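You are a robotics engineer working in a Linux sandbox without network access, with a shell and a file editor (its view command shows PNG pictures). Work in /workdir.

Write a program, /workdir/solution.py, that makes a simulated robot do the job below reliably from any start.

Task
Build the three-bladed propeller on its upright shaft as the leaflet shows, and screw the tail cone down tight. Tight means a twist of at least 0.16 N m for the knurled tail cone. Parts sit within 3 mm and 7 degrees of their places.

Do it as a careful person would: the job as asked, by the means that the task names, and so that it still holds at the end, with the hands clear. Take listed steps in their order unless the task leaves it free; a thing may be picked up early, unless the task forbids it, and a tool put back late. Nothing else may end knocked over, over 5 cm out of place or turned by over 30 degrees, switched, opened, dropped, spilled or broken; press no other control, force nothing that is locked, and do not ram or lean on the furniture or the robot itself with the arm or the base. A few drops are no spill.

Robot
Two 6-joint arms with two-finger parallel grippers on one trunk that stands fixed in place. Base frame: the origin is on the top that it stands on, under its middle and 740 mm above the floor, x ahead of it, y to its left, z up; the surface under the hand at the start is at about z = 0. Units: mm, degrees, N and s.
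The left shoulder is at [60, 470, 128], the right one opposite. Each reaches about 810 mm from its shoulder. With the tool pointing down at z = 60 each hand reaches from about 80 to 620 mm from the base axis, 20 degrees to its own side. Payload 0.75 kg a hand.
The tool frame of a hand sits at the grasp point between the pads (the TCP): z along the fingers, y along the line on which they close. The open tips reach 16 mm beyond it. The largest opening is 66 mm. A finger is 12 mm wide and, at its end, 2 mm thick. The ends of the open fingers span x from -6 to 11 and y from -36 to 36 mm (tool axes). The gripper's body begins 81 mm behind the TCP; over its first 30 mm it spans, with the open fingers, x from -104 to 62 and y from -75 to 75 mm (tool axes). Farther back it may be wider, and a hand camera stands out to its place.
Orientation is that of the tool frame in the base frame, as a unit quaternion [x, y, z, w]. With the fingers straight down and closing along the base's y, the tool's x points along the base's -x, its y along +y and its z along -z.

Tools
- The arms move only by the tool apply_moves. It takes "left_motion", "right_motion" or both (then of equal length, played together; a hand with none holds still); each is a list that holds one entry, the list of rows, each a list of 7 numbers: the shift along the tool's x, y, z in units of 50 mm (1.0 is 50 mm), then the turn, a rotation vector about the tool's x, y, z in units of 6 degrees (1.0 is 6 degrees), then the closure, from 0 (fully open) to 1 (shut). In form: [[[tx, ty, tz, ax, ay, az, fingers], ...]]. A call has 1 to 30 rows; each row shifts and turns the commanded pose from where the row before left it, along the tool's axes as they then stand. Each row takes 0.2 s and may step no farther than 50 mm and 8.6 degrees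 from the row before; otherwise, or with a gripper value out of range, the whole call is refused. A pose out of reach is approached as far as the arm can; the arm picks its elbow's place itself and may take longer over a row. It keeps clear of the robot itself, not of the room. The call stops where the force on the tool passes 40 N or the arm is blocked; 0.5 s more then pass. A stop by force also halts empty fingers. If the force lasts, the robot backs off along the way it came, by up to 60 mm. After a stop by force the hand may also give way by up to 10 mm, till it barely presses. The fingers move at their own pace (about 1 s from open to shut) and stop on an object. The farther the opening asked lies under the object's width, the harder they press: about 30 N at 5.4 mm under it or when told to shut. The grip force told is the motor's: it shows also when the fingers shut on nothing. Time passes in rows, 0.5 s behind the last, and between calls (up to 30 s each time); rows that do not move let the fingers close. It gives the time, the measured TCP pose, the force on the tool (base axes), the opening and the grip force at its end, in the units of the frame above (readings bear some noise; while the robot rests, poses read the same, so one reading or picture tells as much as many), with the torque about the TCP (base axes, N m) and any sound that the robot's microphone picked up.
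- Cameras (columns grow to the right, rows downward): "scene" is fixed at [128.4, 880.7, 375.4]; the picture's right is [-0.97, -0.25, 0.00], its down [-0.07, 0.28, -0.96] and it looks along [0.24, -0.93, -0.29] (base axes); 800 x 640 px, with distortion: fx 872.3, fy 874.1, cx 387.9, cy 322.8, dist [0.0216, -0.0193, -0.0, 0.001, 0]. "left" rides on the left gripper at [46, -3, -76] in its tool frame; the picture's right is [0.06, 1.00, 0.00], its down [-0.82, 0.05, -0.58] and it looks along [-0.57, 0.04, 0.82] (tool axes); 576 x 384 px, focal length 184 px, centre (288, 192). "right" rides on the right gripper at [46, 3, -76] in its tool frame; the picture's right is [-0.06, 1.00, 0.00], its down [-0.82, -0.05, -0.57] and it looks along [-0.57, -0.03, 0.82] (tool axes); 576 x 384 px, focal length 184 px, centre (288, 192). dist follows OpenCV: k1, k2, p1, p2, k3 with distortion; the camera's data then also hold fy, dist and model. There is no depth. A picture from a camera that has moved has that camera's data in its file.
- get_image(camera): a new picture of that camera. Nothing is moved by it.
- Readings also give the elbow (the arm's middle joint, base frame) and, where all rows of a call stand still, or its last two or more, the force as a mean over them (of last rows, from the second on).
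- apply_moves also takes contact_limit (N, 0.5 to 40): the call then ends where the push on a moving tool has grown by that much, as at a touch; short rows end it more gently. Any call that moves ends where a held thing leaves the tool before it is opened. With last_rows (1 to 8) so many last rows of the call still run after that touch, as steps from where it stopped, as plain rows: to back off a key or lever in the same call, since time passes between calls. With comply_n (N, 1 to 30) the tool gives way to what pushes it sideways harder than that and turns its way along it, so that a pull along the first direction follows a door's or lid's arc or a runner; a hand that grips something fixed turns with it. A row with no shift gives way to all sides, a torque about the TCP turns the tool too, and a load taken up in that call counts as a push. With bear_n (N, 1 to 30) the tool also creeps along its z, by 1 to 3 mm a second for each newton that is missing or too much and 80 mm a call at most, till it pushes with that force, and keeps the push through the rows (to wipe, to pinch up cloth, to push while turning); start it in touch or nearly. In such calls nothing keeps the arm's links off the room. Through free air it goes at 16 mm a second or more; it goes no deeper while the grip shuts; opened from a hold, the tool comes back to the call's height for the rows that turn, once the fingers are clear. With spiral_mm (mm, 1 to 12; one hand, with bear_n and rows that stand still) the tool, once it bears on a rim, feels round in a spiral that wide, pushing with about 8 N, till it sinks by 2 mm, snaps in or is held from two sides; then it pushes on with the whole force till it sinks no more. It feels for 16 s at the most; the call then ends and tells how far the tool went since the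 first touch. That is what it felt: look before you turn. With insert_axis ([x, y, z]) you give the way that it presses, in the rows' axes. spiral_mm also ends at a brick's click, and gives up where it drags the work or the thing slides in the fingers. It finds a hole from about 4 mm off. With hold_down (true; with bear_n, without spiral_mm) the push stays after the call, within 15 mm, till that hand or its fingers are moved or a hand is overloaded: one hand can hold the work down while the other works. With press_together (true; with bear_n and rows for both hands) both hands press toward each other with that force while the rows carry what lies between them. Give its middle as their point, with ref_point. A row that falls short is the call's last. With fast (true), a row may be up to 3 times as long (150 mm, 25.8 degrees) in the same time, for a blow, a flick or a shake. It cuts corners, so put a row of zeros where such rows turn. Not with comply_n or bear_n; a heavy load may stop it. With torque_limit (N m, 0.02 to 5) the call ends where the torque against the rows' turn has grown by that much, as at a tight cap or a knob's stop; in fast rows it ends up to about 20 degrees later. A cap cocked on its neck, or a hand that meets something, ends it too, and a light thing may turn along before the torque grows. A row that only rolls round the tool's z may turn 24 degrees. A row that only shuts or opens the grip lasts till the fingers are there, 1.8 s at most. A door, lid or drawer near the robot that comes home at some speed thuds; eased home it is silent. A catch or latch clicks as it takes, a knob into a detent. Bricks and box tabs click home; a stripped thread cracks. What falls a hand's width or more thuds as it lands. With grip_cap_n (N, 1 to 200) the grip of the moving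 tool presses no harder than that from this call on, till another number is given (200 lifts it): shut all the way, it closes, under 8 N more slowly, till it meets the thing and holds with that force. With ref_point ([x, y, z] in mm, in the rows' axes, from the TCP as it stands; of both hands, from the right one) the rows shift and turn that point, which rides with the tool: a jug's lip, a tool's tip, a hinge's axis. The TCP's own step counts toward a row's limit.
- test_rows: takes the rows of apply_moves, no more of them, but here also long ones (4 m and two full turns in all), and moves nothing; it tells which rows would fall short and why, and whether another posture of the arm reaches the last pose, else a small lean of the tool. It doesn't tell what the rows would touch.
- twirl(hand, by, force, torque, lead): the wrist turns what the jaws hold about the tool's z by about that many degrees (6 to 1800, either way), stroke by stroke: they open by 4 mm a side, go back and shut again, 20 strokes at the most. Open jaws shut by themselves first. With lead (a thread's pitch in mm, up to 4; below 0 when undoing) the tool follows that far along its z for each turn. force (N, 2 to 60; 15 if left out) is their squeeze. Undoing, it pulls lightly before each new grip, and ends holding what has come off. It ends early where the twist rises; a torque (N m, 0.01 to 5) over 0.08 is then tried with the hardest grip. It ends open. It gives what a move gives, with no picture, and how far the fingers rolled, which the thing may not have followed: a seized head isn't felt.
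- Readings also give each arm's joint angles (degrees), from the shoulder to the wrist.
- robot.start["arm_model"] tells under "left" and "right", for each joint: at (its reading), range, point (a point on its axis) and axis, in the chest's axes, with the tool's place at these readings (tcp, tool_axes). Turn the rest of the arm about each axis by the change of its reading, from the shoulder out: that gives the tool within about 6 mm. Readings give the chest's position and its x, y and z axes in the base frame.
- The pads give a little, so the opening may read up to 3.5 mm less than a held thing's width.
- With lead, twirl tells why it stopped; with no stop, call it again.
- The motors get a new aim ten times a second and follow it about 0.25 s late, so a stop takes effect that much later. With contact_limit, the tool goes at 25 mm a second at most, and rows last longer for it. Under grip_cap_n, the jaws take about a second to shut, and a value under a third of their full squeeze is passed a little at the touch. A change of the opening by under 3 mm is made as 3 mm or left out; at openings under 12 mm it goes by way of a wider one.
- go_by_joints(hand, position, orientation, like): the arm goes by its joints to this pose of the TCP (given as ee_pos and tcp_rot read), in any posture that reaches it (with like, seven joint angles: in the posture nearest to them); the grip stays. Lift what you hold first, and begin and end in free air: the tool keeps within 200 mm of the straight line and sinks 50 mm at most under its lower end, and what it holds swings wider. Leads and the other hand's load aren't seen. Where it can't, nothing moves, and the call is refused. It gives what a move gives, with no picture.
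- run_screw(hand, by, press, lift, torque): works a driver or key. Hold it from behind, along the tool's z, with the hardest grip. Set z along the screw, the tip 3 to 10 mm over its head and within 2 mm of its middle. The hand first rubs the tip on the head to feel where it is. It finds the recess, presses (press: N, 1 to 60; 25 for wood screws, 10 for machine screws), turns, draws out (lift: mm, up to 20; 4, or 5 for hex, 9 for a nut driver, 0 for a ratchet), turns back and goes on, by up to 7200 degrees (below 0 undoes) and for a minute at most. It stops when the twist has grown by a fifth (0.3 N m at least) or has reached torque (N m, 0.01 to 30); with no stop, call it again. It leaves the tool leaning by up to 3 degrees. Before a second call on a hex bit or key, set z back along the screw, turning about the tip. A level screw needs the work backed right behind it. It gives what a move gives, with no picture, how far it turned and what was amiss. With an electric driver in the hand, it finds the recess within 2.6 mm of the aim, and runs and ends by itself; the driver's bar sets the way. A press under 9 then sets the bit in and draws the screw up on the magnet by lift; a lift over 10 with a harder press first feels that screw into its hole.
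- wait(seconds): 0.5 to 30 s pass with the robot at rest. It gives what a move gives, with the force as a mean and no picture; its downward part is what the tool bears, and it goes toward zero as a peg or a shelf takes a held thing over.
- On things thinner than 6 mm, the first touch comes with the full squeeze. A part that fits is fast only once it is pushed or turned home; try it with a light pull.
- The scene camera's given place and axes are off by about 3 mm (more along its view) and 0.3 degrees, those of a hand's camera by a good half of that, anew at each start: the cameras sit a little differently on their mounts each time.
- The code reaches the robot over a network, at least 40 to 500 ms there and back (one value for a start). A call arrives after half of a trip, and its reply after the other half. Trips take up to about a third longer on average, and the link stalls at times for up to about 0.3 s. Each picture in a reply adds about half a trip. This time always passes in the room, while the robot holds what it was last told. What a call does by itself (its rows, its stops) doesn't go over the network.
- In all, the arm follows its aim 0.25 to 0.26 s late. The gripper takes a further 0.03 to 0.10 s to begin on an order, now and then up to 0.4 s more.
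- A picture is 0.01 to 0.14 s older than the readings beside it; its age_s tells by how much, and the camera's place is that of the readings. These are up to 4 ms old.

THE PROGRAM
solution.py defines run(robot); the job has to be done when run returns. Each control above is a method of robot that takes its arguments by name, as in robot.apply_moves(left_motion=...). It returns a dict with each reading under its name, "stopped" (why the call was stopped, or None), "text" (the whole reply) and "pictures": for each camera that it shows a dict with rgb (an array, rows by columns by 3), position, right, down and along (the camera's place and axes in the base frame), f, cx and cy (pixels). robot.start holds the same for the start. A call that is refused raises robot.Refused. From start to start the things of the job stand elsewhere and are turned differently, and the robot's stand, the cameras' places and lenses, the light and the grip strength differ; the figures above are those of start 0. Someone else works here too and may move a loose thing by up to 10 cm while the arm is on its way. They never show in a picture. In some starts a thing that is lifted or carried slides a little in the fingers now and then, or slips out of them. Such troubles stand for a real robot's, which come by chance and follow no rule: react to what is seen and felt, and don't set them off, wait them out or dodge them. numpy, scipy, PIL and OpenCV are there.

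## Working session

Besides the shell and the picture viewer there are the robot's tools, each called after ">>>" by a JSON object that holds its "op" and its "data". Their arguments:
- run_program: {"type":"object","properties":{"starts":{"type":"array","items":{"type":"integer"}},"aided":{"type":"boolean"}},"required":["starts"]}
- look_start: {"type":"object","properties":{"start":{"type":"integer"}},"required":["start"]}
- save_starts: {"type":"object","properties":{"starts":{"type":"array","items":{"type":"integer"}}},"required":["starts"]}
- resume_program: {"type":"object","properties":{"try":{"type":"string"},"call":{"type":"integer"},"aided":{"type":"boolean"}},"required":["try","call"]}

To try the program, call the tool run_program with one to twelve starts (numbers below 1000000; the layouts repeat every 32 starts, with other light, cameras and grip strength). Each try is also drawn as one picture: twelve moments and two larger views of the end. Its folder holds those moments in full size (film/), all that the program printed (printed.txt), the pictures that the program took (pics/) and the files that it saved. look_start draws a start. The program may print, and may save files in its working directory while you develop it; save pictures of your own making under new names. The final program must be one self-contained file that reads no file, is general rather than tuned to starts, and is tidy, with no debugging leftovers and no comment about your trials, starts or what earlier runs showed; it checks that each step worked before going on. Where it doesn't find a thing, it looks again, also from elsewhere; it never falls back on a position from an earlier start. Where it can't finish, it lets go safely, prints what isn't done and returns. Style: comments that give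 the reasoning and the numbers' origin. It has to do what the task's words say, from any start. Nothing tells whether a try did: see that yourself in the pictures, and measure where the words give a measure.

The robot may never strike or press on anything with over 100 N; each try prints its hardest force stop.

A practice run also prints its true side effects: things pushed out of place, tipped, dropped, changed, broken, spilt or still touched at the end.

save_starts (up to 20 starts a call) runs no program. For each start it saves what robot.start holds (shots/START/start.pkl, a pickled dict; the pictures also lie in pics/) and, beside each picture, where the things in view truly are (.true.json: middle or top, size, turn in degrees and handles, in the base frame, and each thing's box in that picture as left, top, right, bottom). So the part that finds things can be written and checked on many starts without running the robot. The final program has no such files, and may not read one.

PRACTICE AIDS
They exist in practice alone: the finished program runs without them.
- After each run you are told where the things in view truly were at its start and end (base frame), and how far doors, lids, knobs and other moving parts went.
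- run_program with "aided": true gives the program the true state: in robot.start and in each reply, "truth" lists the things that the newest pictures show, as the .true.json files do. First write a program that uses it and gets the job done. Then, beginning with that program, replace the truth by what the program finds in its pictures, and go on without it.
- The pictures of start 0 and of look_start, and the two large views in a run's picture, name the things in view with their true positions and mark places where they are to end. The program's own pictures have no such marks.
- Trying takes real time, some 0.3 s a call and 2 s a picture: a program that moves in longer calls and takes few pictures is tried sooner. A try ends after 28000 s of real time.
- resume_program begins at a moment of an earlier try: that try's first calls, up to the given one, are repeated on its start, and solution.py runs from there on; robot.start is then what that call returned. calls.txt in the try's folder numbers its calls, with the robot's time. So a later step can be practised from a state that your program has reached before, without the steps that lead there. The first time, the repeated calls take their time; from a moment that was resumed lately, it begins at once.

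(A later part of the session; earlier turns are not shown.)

```bash
cd /workdir && wc -l src/*.py && cat src/a_geom.py
```

```text
   285 src/a_geom.py
   345 src/b_vision.py
   382 src/c_arm.py
   208 src/d_bench.py
   232 src/d_plan.py
   275 src/e_job.py
   144 src/f_work.py
   424 src/g_build.py
  2295 total
"""Builds the three-bladed propeller on its shaft and screws the tail cone down.

The leaflet's order is: bearing (flange down), washer, dowelled hub half, three vanes,
toothed hub half (teeth between the roots), tail cone.

The arms read their pose some degrees wrong and stick in their joints, while the bores
leave only tenths of a millimetre. So everything is measured in the hand cameras by
fitting the outlines of known shapes: the board and block tell where the hand truly is,
and a part's outline tells how it lies, how it sits in the fingers and whether it is home.

Poses are 4 x 4 matrices; lengths are in mm and angles in degrees unless noted.
"""
import functools
import itertools

import cv2
import numpy as np
from scipy.spatial import ConvexHull, KDTree
from scipy.spatial.transform import Rotation

DEG = np.pi / 180


class Trouble(Exception):
    """A step cannot be done as things stand."""


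# ---------------------------------------------------------------------------- geometry

def turn(axis, angle):
    """Turn about x, y or z (0, 1, 2); an array of angles gives a stack of poses."""
    angle = np.asarray(angle, float) * DEG
    T = np.tile(np.eye(4), angle.shape + (1, 1))
    i, j = (axis + 1) % 3, (axis + 2) % 3
    T[..., i, i] = T[..., j, j] = np.cos(angle)
    T[..., j, i] = np.sin(angle)
    T[..., i, j] = -np.sin(angle)
    return T


def shift(x=0., y=0., z=0.):
    T = np.eye(4)
    T[:3, 3] = x, y, z
    return T


def frame(R, p):
    T = shift(*p)
    T[:3, :3] = R
    return T


def invert(T):
    return frame(T[:3, :3].T, -T[:3, :3].T @ T[:3, 3])


def carry(T, points):
    """The points as the pose T (or each of a stack of poses) places them."""
    points = np.asarray(points, float)
    if T.ndim == 2:
        return points @ T[:3, :3].T + T[:3, 3]
    return points @ T[..., :3, :3].swapaxes(-1, -2) + T[..., None, :3, 3]


def rotvec(R):
    return Rotation.from_matrix(R).as_rotvec() / DEG


def nudge(T, step, about=None):
    """T after a step: a shift and a rotation vector, in base axes, about a point (its own
    origin if none is given). A stack of poses takes a stack of steps."""
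    about = T[..., :3, 3] if about is None else about
    R = Rotation.from_rotvec(step[..., 3:].reshape(-1, 3) * DEG).as_matrix()
    R = R.reshape(step.shape[:-1] + (3, 3))
    moved = T.copy()
    moved[..., :3, 3] -= about
    moved[..., :3, :] = R @ moved[..., :3, :]
    moved[..., :3, 3] += about + step[..., :3]
    return moved


def gap(A, B, point=(0, 0, 0)):
    """The step that takes pose A to pose B, at a point given in their own axes."""
    return np.r_[carry(B, point) - carry(A, point), rotvec(B[:3, :3] @ A[:3, :3].T)]


def length(v):
    return np.linalg.norm(v, axis=-1)


def angle_between(a, b):
    return np.arccos(np.clip((a * b).sum(-1) / length(a) / length(b), -1, 1)) / DEG


def ramp(x, a, b):
    return np.clip((x - a) / (b - a), 0, 1)


def best_of(results):
    """Of tuples that begin with a score, the one with the highest."""
    return max(results, key=lambda result: result[0])


def top_few(count, results):
    return sorted(results, key=lambda result: -result[0])[:count]


def spread(*sigmas):
    return np.diag(np.square(np.array(sigmas, float)))


def box(xs, ys, zs):
    return np.array([[x, y, z] for x in xs for y in ys for z in zs], float)


def lathe(profile, n=36, at=(0, 0)):
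    """Points of a turned shape, from its (radius, height) pairs."""
    a = np.arange(n) * 2 * np.pi / n
    return np.vstack([np.c_[at[0] + r * np.cos(a), at[1] + r * np.sin(a), np.full(n, z)]
                      for r, z in profile])


def planes_of(points):
    return np.unique(ConvexHull(points).equations.round(5), axis=0)


# ------------------------------------------------------------------------------ shapes

class Shape:
    """A union of convex solids, with samples along the edges that can show in a picture.

    holes are rims (centre, radius, side). sheets are solids that hide and collide but
    whose own edges are no true ones; curves gives their outline. keep picks the edge
    samples that are worth matching.
    """

    def __init__(self, solids, holes=(), sheets=(), curves=(), step=1.5, keep=None):
        self.solids = [*solids, *sheets]
        self.planes = [planes_of(s) for s in self.solids]
        self.corners = np.vstack(self.solids)
        self.hull = self.corners[ConvexHull(self.corners).vertices]
        self.middle = (self.hull.min(0) + self.hull.max(0)) / 2
        rows = [row for s in solids for row in self._edge_samples(s, step)]
        for centre, radius, side in holes:
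            for a in np.linspace(0, 2 * np.pi, max(12, round(9 * radius / step)), False):
                c, s = np.cos(a), np.sin(a)
                rows.append([*np.add(centre, (radius * c, radius * s, 0)), -s, c, 0,
                             0, 0, side, 0, 0, side, 1, 1])
        for curve in curves:
            for p, t in zip(curve, np.gradient(curve, axis=0)):
                rows.append([*p, *t / length(t), 0, 0, 1, 0, 0, -1, 1, length(t) / step])
        rows = np.array(rows, float)
        if keep:
            rows = rows[keep(rows[:, :3])]
        self.point, self.tangent, self.face_a, self.face_b = np.split(rows[:, :12], 4, 1)
        self.sharp, self.weight = rows[:, 12] > 0, rows[:, 13]

    @staticmethod
    def _edge_samples(points, step):
        hull = ConvexHull(points)
        normals = hull.equations[:, :3]
        for i, (corners, neighbours) in enumerate(zip(hull.simplices, hull.neighbors)):
            for k, j in enumerate(neighbours):
                fold = normals[i] @ normals[j]
                if j < i or fold > .99999:
                    continue
                a, b = points[np.delete(corners, k)]
                span = length(b - a)
                n = max(1, round(span / step))
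                for t in (np.arange(n) + .5) / n:
                    # A fold under 25 degrees is a facet of a round face, not an edge.
                    yield [*(a + t * (b - a)), *(b - a) / span, *normals[i], *normals[j],
                           fold < np.cos(25 * DEG), span / n / step]

    def hides(self, points, eye):
        """Which points the shape hides from the eye (both in the shape's axes)."""
        rays = eye - points
        hidden = np.zeros(len(points), bool)
        for planes in self.planes:
            slope = rays @ planes[:, :3].T
            depth = points @ planes[:, :3].T + planes[:, 3] + .15  # a face hides not itself
            t = -depth / np.where(abs(slope) < 1e-9, 1e-9, slope)
            enter = np.where(slope < 0, t, -1e9).max(1)
            leave = np.where(slope >= 0, t, 1e9).min(1)
            hidden |= (enter < leave) & (leave > 0) & (enter < 1)
        return hidden

    def edges(self, eye, outline_only):
        rays = eye - self.point
        a, b = (self.face_a * rays).sum(1) > 0, (self.face_b * rays).sum(1) > 0
        shown = np.flatnonzero((a != b) | (self.sharp & a & b & (not outline_only)))
        return shown[~self.hides(self.point[shown], eye)]

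    def skin(self, step=2.5):
        """Points all over the surface, about step apart, for collision tests."""
        points = []
        for solid in self.solids:
            for a, b, c in solid[ConvexHull(solid).simplices]:
                n = int(max(length(a - b), length(b - c), length(c - a)) / step * 1.5) + 1
                i, j = np.triu_indices(n + 1)
                points.append(a + np.outer(i / n, b - a) + np.outer(1 - j / n, c - a))
        points = np.vstack(points)
        return points[np.unique((points / step).round(), axis=0, return_index=True)[1]]


def sectors(radius, half_width, bottom, top):
    """What three channels along 0, 120 and 240 degrees leave standing of a disc."""
    edge = np.arcsin(half_width / radius)
    a = np.linspace(edge, 120 * DEG - edge, 10)
    plan = [*zip(radius * np.cos(a), radius * np.sin(a)), (half_width / 3 ** .5, half_width)]
    points = [(x, y, z) for x, y in plan for z in (bottom, top)]
    return [carry(turn(2, spin), points) for spin in (0, 120, 240)]


def vane_shape():
    """Origin in the middle of the root's hole, blade along x; the same upside down."""
    edge = np.array([(8.4, 4, 4), (12, 6.5, 5.7), (18, 9.7, 8), (26, 15, 10.3),
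                     (34, 19.6, 11.4), (42, 23.3, 11.7), (48, 22.7, 10.2), (54, 20.8, 8.5),
                     (60, 17.2, 6.5), (65, 12.1, 3.9), (68, 5, 1.5), (68.5, 0, 0)])
    other = edge * (1, -1, -1)
    sheets = [np.vstack([edge[i:i + 2], other[i:i + 2],
                         box(edge[i:i + 2, 0], (0,), (-1, 1) if i > 1 else (-4, 4))])
              for i in range(len(edge) - 1)]
    t = np.arange(1, len(edge) - 1, .25) + .125
    curve = np.array([np.interp(t, np.arange(len(edge)), c) for c in edge.T]).T
    return Shape([box((-7.6, 8.4), (-8, 8), (-6.8, 6.8))], sheets=sheets,
                 holes=[((0, 0, 6.8), 2.7, 1), ((0, 0, -6.8), 2.7, -1)],
                 curves=[curve, curve * (1, -1, -1)], step=1.2)


# All sizes were measured in close-up pictures and are good to about 0.2 mm. A turned
# part has its origin in the middle of the face that goes down.
DOWEL_CIRCLE = 17
SHAPES = {
    'bearing': Shape([lathe([(16, 0), (16, 5)]), lathe([(10.9, 5), (10.9, 28)])],
                     holes=[((0, 0, 28), 4.9, 1), ((0, 0, 0), 5, -1)]),
    'washer': Shape([lathe([(16, 0), (16, 4)])],
                    holes=[((0, 0, 4), 5.8, 1), ((0, 0, 0), 5.8, -1)]),
    'dowelled half': Shape(
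        [lathe([(21, 0), (26, 4.4), (26, 8)], 48), lathe([(8, 8), (8, 22)], 24),
         *sectors(26, 8.5, 8, 11),
         *(carry(turn(2, spin), lathe([(2.5, 8), (2.5, 19.4)], 16, (DOWEL_CIRCLE, 0)))
           for spin in (0, 120, 240))],
        holes=[((0, 0, 22), 4.9, 1), ((0, 0, 0), 4.9, -1)]),
    'vane': vane_shape(),
    'toothed half': Shape(
        [lathe([(26, 10), (26, 12.2), (19.1, 20)], 48), *sectors(25.4, 8.3, 0, 10)],
        holes=[((0, 0, 20), 4.85, 1), ((0, 0, 10), 4.85, -1)]),
    'cone': Shape([lathe([(16, 0), (16, 12)]),
                   lathe([(15.5, 12), (15.2, 17), (14.2, 22), (12.2, 27), (8.8, 32), (5, 36),
                          (1.8, 38)])], holes=[((0, 0, 0), 4.1, -1)]),
}
SKINS = {kind: shape.skin() for kind, shape in SHAPES.items()}
COLOURS = {kind: 'brass' for kind in SHAPES} | {'washer': 'red', 'cone': 'steel'}

# The board with what is fixed on it; its origin is on the table, under the shaft.
BOARD_X, BOARD_Y, BOARD_TOP = (-100, 150), (-270, 270), 12
BLOCK_HALF, BLOCK_TOP, SHAFT_TOP = 55.65, 38, 115
PEGS = [(23 + 80 * i, -142) for i in (-1, 0, 1)]
RING, WASHER_POST = (40, 130), (-50, 205)
BOARD = Shape([box(BOARD_X, BOARD_Y, (0, BOARD_TOP))], step=5)
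BOARD_RIM = Shape(BOARD.solids, step=5, keep=lambda p: p[:, 2] > BOARD_TOP - .1)
# Only the top of the block shows blue; its edges are rounded by 2.2 mm.
BLOCK = Shape([np.vstack([
    box((-BLOCK_HALF + dx, BLOCK_HALF - dx), (-BLOCK_HALF + dy, BLOCK_HALF - dy), (z,))
    for inset, z in ((0, BOARD_TOP), (0, 35.8), (.17, 36.65), (.65, 37.35), (1.35, 37.83),
                     (2.2, BLOCK_TOP))
    for dx, dy in ((inset, 2.2), (2.2, inset))])], step=3,
    keep=lambda p: (p[:, 2] > 35.7) & (abs(p[:, :2]).min(1) < 52))
STEELWORK = Shape([lathe([(4.8, BLOCK_TOP), (4.8, 99)], 24),
                   lathe([(4.5, 99), (4.5, SHAFT_TOP)], 24),
                   *(lathe([(4.2, BLOCK_TOP), (4.2, 42.3)], 12, (x, y))
                     for x in (-44, 44) for y in (-44, 44))],
                  step=2, keep=lambda p: p[:, 2] > BLOCK_TOP + .1)
STANDS = Shape([*(box((x - 10.85, x + 10.85), (y - 8.9, y + 8.9), (BOARD_TOP, 24))
                  for x, y in PEGS), lathe([(17.9, BOARD_TOP), (17.9, 18.3)], 32, RING)],
               holes=[((*RING, 18.3), 8.9, 1)], step=2,
               sheets=[*(lathe([(2.5, 24), (2.5, 36)], 8, at) for at in PEGS),
                       lathe([(8, BOARD_TOP), (8, 20)], 12, WASHER_POST),
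                       lathe([(4.5, 20), (4.5, 27)], 12, WASHER_POST)],
               keep=lambda p: p[:, 2] > BOARD_TOP + .1)
# The leaflet is a card 297 mm high that leans back; its top edge stands 265 mm high.
LEAFLET_TOP, LEAFLET_RUN = 265, 134
```

```bash
cd /workdir && cat src/b_vision.py
```

```text
# ------------------------------------------------------------------------------ vision

def camera_pose(picture):
    axes = np.array([picture['right'], picture['down'], picture['along']], float).T
    return frame(Rotation.from_matrix(axes).as_matrix(), picture['position'])


def sample(image, at):
    """The image at an (n, 2) or (n, m, 2) array of pixel positions; 0 outside it."""
    at = np.asarray(at, np.float32)
    values = cv2.remap(image, at.reshape(len(at), -1, 2), None, cv2.INTER_LINEAR)
    return values.reshape(at.shape[:-1] + image.shape[2:])


class View:
    """A hand camera's picture with its pose, its edges and its colour classes."""

    def __init__(self, picture, pose, gain):
        self.pose = pose
        self.focal = picture['f']
        self.centre = np.array([picture['cx'], picture['cy']]) - .5
        self.raw = picture['rgb'][:330]  # lower rows show only the gripper
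        image = cv2.GaussianBlur(self.raw * np.float32(gain), (0, 0), .7)
        red, green, blue = cv2.split(image)
        self.light = image.mean(2)
        self.level = cv2.GaussianBlur(self.light, (0, 0), 3) + 30
        # Brass on wood differs more in colour than in brightness.
        channels = cv2.merge([.6 * self.light, red - blue, 1.5 * (red - green)])
        self.dx = cv2.Sobel(channels, -1, 1, 0) / 8
        self.dy = cv2.Sobel(channels, -1, 0, 1) / 8
        self.redness = np.log((red + 8) / (green + 8))
        self.blueness = np.log((blue + 8) / (green + 8))
        self.free = np.pad(np.ones(np.subtract(self.light.shape, 6), np.uint8), 3)
        self._classes = {}

    def colour(self, name):
        """How surely each pixel has this colour, from 0 to 1.

        With the wood balanced to (redness, blueness) = (0.17, -0.3), brass is near
        (0.33, -0.73), the table (-0.16, -0.13), and steel and paper (0.04, -0.06).
        """
        if name not in self._classes:
            r, b, light, get = self.redness, self.blueness, self.light, self.colour
            self._classes[name] = np.float32({
                'blue': lambda: ramp(b - r, .3, .6),
                'green': lambda: (ramp(r, 0, -.08) * ramp(b, .12, .03) * ramp(light, 25, 45)
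                                  * (self.raw[..., 0] < 240)),  # red is cut off in bright wood
                'wood': lambda: ramp(r, .02, .1),
                'black': lambda: ramp(light, 105, 75) * ramp(abs(b - r), .6, .4),
                'brass': lambda: ramp(b, -.38, -.5) * ramp(b + r, -.12, -.25),
                'red': lambda: ramp(r, .4, .6) * ramp(b + r, .1, .3),
                'steel': lambda: (ramp(b, -.2, -.12) * ramp(r, -.07, -.02) * ramp(r, .2, .12)
                                  * ramp(b - r, .15, .05) * ramp(light, 60, 85)),
                'glare': lambda: ramp(self.raw[..., 1].astype(float), 225, 245),
                'not blue': lambda: 1 - get('blue'),
                'not black': lambda: 1 - get('black'),
            }[name]())
        return self._classes[name]

    def evidence(self, kind):
        """Per pixel, from -1 (not a part of this kind) to 1; glare and holes say nothing."""
        own = self.colour(COLOURS[kind])
        against = (1 - self.colour('glare')) * ramp(self.light, 25, 50)
        if COLOURS[kind] == 'steel':  # it mirrors the wood and the table
            against = against * (.3 + .7 * np.maximum(self.colour('brass'), self.colour('blue')))
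        elif COLOURS[kind] == 'brass':  # sheen and dowels look grey
            against = against * (1 - self.colour('steel'))
        return np.float32((own - (1 - own) * against) * self.free)

    def grain(self):
        """Per pixel, the edges' direction as cosine and sine of twice its angle."""
        xx, yy, xy = ((a * b).sum(2) for a, b in ((self.dx, self.dx), (self.dy, self.dy),
                                                  (self.dx, self.dy)))
        scale = self.free / (xx + yy + (.025 * self.level) ** 2)
        return cv2.GaussianBlur(cv2.merge([(yy - xx) * scale, -2 * xy * scale]), (0, 0), 1.2)

    @property
    def eye(self):
        return self.pose[:3, 3]

    def depth(self, points):
        return (points - self.eye) @ self.pose[:3, 2]

    def project(self, points):
        local = (points - self.eye) @ self.pose[:3, :3]
        return self.centre + self.focal * local[..., :2] / np.maximum(local[..., 2:], 1)

    def on_level(self, pixels, z):
        """Where the pixels' rays meet the level z."""
        flat = (np.asarray(pixels, float) - self.centre) / self.focal
        rays = flat @ self.pose[:3, :2].T + self.pose[:3, 2]
        return self.eye + rays * (z - self.eye[2]) / np.minimum(rays[..., 2:], -1e-3)

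    def shows(self, points):
        return (sample(self.free, self.project(points)) > 0) & (self.depth(points) > 15)

    def silhouette(self, solids, pose, corner=(0, 0), size=None):
        mask = np.zeros(size or self.free.shape, np.uint8)
        for solid in solids:
            points = carry(pose, solid)
            if self.depth(points).min() > 1:
                pixels = np.int32((self.project(points) - corner) * 8)
                cv2.fillConvexPoly(mask, cv2.convexHull(pixels), 1, shift=3)
        return mask

    def cover(self, solids, pose, margin=2):
        """Leaves the pixels behind these solids out of all further matching."""
        kernel = np.ones((2 * margin + 1,) * 2, np.uint8)
        self.free = self.free & (1 - cv2.dilate(self.silhouette(solids, pose), kernel))


class Target:
    """A shape that is expected in a view. sides names the colours inside and outside
    its outline, where only the outline is to be matched; blockers may hide it."""

    def __init__(self, view, shape, pose, sides=None, blockers=()):
        self.view, self.shape, self.pose, self.sides = view, shape, pose, sides
        self.blockers = blockers

    def probe(self, pose, reach):
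        """Looks across each edge sample, reach pixels to either side, for picture edges."""
        view, shape = self.view, self.shape
        index = shape.edges(carry(invert(pose), view.eye), self.sides is not None)
        points = carry(pose, shape.point[index])
        shown = view.shows(points) if len(index) else np.zeros(0, bool)
        for other, other_pose in self.blockers:
            back = invert(other_pose)
            shown[shown] = ~other.hides(carry(back, points[shown]), carry(back, view.eye))
        if not shown.any():
            return None
        index, points = index[shown], points[shown]
        local, pixels = carry(invert(view.pose), points), view.project(points)
        along = view.project(points + .1 * shape.tangent[index] @ pose[:3, :3].T) - pixels
        span = length(along) + 1e-9
        along /= span[:, None]
        across = along[:, ::-1] * (-1, 1)
        # pull: pixels across the edge for each mm that the sample moves.
        pull = np.c_[across, -(across * local[:, :2]).sum(1) / local[:, 2]]
        pull = pull * view.focal / local[:, 2:] @ view.pose[:3, :3].T
        outward = (shape.face_a[index] + shape.face_b[index]) @ pose[:3, :3].T
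        sign = np.where((pull * outward).sum(1) < 0, -1, 1)[:, None]
        across, along, pull = (across * sign)[:, None], along[:, None], pull * sign
        steps = np.arange(-reach - .5, reach + .6, .5)
        line = pixels[:, None] + steps[:, None] * across
        level = sample(view.level, pixels)[:, None]
        dx, dy = sample(view.dx, line), sample(view.dy, line)
        slope = length(dx * across[..., :1] + dy * across[..., 1:]) / level
        askew = length(dx * along[..., :1] + dy * along[..., 1:]) / level
        before, peak, after = slope[:, :-2], slope[:, 1:-1], slope[:, 2:]
        crest = (peak >= before) & (peak > after)
        bend = np.minimum(before - 2 * peak + after, -1e-9)
        offset = steps[1:-1] + np.where(crest, .25 * (before - after) / bend, 0)
        # A step of 2.5 % a pixel is about what grain and shading give by themselves.
        s = np.maximum(peak - 1.5 * askew[:, 1:-1], 0)
        strength = crest * s * s / (s * s + .025 ** 2) * (.5 + np.minimum(s, .3) / .3)
        for name, side in zip(self.sides or (), (-2, 2)):
            strength = strength * sample(view.colour(name), line[:, 1:-1] + side * across)
        weight = shape.weight[index] * np.minimum(1, 10 * span * local[:, 2] / view.focal)
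        return points, pull, weight, offset, strength


def fit(targets, about, prior, blurs=(4, 2.5, 1.5, 1, .7)):
    """Finds the one step about a point that lays all targets on the pictures' edges.

    Each edge sample is drawn to the picture edges near it, within a blur (pixels) that
    narrows in turn. prior is the step's covariance. Returns the step, the share of the
    edges that found a match, and the information that the pictures gave.
    """
    step, stiffness = np.zeros(6), np.linalg.inv(prior)
    for blur in blurs:
        probes = [t.probe(nudge(t.pose, step, about), np.ceil(2.2 * blur)) for t in targets]
        if not any(probes):
            return step, 0., np.zeros((6, 6))
        points, pull, weight, offset, strength = map(np.concatenate,
                                                     zip(*filter(None, probes)))
        jacobian = np.c_[pull, np.cross(points - about - step[:3], pull) * DEG]
        change = np.zeros(6)
        for _ in range(4):
            miss = offset - (jacobian @ change)[:, None]
            match = strength * np.exp(-miss * miss / (2 * blur * blur))
            total = match.sum(1)
            found = weight * total / (total + .15)
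            weighted = jacobian.T * found / (2 * blur) ** 2
            information = weighted @ jacobian
            force = weighted @ ((match * miss).sum(1) / (total + 1e-9))
            change += np.linalg.solve(information + stiffness,
                                      force - stiffness @ (step + change))
        turned = Rotation.from_rotvec(change[3:] * DEG) * Rotation.from_rotvec(step[3:] * DEG)
        step = np.r_[step[:3] + change[:3], turned.as_rotvec() / DEG]
    return step, found.sum() / weight.sum(), information


def refine(views, kind, pose, prior, blurs=(4, 2.5, 1.5, 1, .7), blockers=()):
    """A part's pose after fitting it to the views, and the share of its edges matched."""
    shape = SHAPES[kind]
    about = carry(pose, shape.middle)
    targets = [Target(view, shape, pose, blockers=blockers) for view in views]
    step, share, _ = fit(targets, about, prior, blurs)
    return nudge(pose, step, about), share


def overlap(views, kind, pose):
    """How well the part's silhouette agrees with the colours in and just around it."""
    agree = total = 1e-9
    for view in views:
        inside = view.silhouette(SHAPES[kind].solids, pose) & view.free
        if inside.any():
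            width = int(np.sqrt(inside.sum()) / 5) + 1
            around = cv2.dilate(inside, np.ones((2 * width + 1,) * 2, np.uint8)) > inside
            evidence = view.evidence(kind)
            agree += evidence[inside > 0].sum() - np.maximum(evidence[around], 0).sum()
            total += inside.sum()
    return agree / total if total > 1 else 0.


# The tilts in which the turned parts come to rest, free or leaning on an edge, each with
# the lead in score that it needs to be believed.
HALF_TILTS = {0: 0, 22: 0, 158: .15, 180: .1}
TILTS = {'bearing': {0: 0, 28: 0, 103: 0, 180: .05}, 'washer': {0: 0, 22: 0},
         'dowelled half': HALF_TILTS, 'toothed half': HALF_TILTS,
         'cone': {0: 0, 90: .05, 107: 0}}
# Scores under these mean that the part is not there; an empty place gives less than 0.
CONVINCING = {kind: .55 for kind in SHAPES} | {'cone': .3}
UP = np.array([0, 0, 1.])


def attitudes(kind):
    """Families of rough ways in which a part may lie, some 15 to 30 degrees apart."""
    if kind == 'vane':
        return [turn(2, np.arange(0, 360, 15)) @ turn(1, pitch) @ turn(0, roll)
                for pitch, roll in ((9, -16), (5, 5), (0, -48), (22, -10), (-15, -25),
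                                    (0, 55), (0, 95))]
    return [turn(2, np.arange(0, 360, 15 if 45 < tilt < 135 else 30 if tilt % 180 else 360))
            @ turn(1, tilt) for tilt in TILTS[kind]]


def merit(views, kind, pose, share, let_down):
    """A pose's score: near 1 for a brass part that is there, 0.5 to 0.9 for the cone."""
    tilt = angle_between(pose[:3, 2], UP)
    oddity = min((lead + .15 * ramp(abs(tilt - usual), 5, 25)
                  for usual, lead in TILTS.get(kind, {}).items()), default=0)
    afloat = abs(pose[2, 3] - let_down(kind, pose)[2, 3])
    return share + .5 * overlap(views, kind, pose) - oddity - .2 * ramp(afloat, 2, 12)


def stencil(view, shape, pose, centre, half):
    """The shape's silhouette and the direction of its edges, to be laid over a view's
    evidence and grain. An edge counts as much as a strip of colour 9 mm wide."""
    image = np.zeros((2 * half + 1, 2 * half + 1, 3), np.float32)
    image[..., 0] = view.silhouette(shape.solids, pose, centre - half, image.shape[:2])
    index = shape.edges(carry(invert(pose), view.eye), False)
    pixels = view.project(carry(pose, shape.point[index]))
    along = view.project(carry(pose, shape.point[index] + shape.tangent[index])) - pixels
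    twice = 2 * np.arctan2(along[:, 1], along[:, 0])
    weight = 9 * shape.weight[index] * length(along) * view.focal / view.depth(pose[:3, 3])
    x, y = np.int32(pixels - centre + half + .5).clip(0, 2 * half).T
    np.add.at(image[..., 1:], (y, x), weight[:, None] * np.c_[np.cos(twice), np.sin(twice)])
    return image


def recognise(views, kind, spot, let_down, reach=22):
    """The best score and pose for a part of this kind within reach of a spot.

    Stencils of all attitudes are slid over the first view, and let_down rests each pose
    on what lies under it. The best few are then fitted to the edges in all views.
    """
    shape, view = SHAPES[kind], views[0]
    scale = view.focal / view.depth(spot)
    half = int(1.5 * scale * length(shape.hull - shape.middle).max()) + 2
    slack = int(reach * scale)
    centre = view.project(spot).round()
    scene = np.pad(np.dstack([view.evidence(kind), view.grain()]), ((400,), (400,), (0,)))
    scene = cv2.getRectSubPix(scene, (2 * (half + slack) + 1,) * 2, tuple(centre + 400))

    def guess(attitude):
        pose = let_down(kind, shift(*spot - carry(attitude, shape.middle)) @ attitude)
        middle = carry(pose, shape.middle)
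        match = cv2.matchTemplate(scene, stencil(view, shape, pose, view.project(middle), half),
                                  cv2.TM_CCORR)
        _, score, _, at = cv2.minMaxLoc(match)
        for _ in range(2):
            step = view.on_level(centre + at - slack, middle[2]) - middle
            pose = let_down(kind, shift(*step) @ pose)
            middle = carry(pose, shape.middle)
        return score, pose

    def fitted(pose, blurs):
        prior = spread(4, 4, 1.5, 5, 5, 12) if kind == 'cone' else spread(4, 4, 3, 12, 12, 12)
        pose, share = refine(views, kind, pose, prior, blurs)
        return merit(views, kind, pose, share, let_down), pose

    # The cone's outline is too faint for its stencil alone to tell which way it points.
    each, in_all = (12, 24) if kind == 'cone' else (3, 9)
    guesses = [g for family in attitudes(kind) for g in top_few(each, map(guess, family))]
    results = []
    for _, pose in top_few(3, (fitted(pose, (3, 2, 1.3)) for _, pose in top_few(in_all, guesses))):
        if 'half' in kind:  # a silhouette doesn't tell where the channels point
            pose = best_of(fitted(pose @ turn(2, spin), (2, 1.3)) for spin in range(0, 120, 15))[1]
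        results.append(fitted(pose, (2, 1.3, 1, .7)))
    return best_of(results)


def find_in_hand(view, kind, anchor, grip_point, up, pressed, blockers):
    """The pose of a pinched part in tool axes, the share of its edges matched, and the
    anchor for the next time. Fits start from that, lest their small errors add up.

    Between the pads the part can slide along x and z and pivot about y. All of that is
    tried against the picture's grain; the anchor moves only for a clearly better match.
    A part that has just been pressed down on something can only have slid up.
    """
    shape, grain = SHAPES[kind], view.grain()
    pads = carry(anchor, grip_point)
    slides = np.stack(np.mgrid[-8:8.1:.8, :1, -8:12.1:1.], -1).reshape(-1, 3)
    guesses = []
    for pivot in range(-60, 61, 6):
        turned = nudge(anchor, np.array([0, 0, 0, 0, pivot, 0.]), pads)
        index = shape.edges(carry(invert(turned), view.eye), False)
        points = carry(turned, shape.point[index])
        along = (view.project(carry(turned, shape.point[index] + shape.tangent[index]))
                 - view.project(points))
        twice = 2 * np.arctan2(along[:, 1], along[:, 0])
        weight = shape.weight[index] * length(along)
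        found = sample(grain, view.project(points + slides[:, None]))
        scores = (found * np.c_[np.cos(twice), np.sin(twice)]).sum(-1) @ weight / weight.sum()
        guesses.append((scores.max(), shift(*slides[scores.argmax()]) @ turned))
    # Only the part's apparent size tells its distance from the camera, and sheen or brass
    # behind it can put that off by several mm. It helps that weight and pushes act vertically.
    prior = spread(.5, .4, .5, 2, 2.5, 2)
    prior[:3, :3] += np.outer(up * (1, 0, 1), up * (1, 0, 1)) * 1.2 ** 2
    results = []
    for guess in [anchor] + [guess for _, guess in top_few(6, guesses)]:
        pose, share = refine([view], kind, guess, prior, (2.5, 1.5, 1, .7), blockers)
        step = gap(anchor, pose, grip_point)
        doubt = (.03 + .05 * ramp(length(step[:3]), 2, 8) + .2 * ramp(length(step[3:]), 5, 40)
                 + .1 * ramp(length(np.cross(step[:3], up)), 1, 4)
                 + .5 * pressed * ramp(step[:3] @ up, -1, -3))
        score = share + .3 * overlap([view], kind, pose)
        if guess is anchor:
            results.append((score, pose, share, anchor))
        elif carry(pose, grip_point)[2] < TIP + 6:  # farther out the pads would have lost it
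            results.append((score - doubt, pose, share,
                            nudge(anchor, step * (1, 0, 1, 0, 1, 0), pads)))
    return best_of(results)[1:]
```

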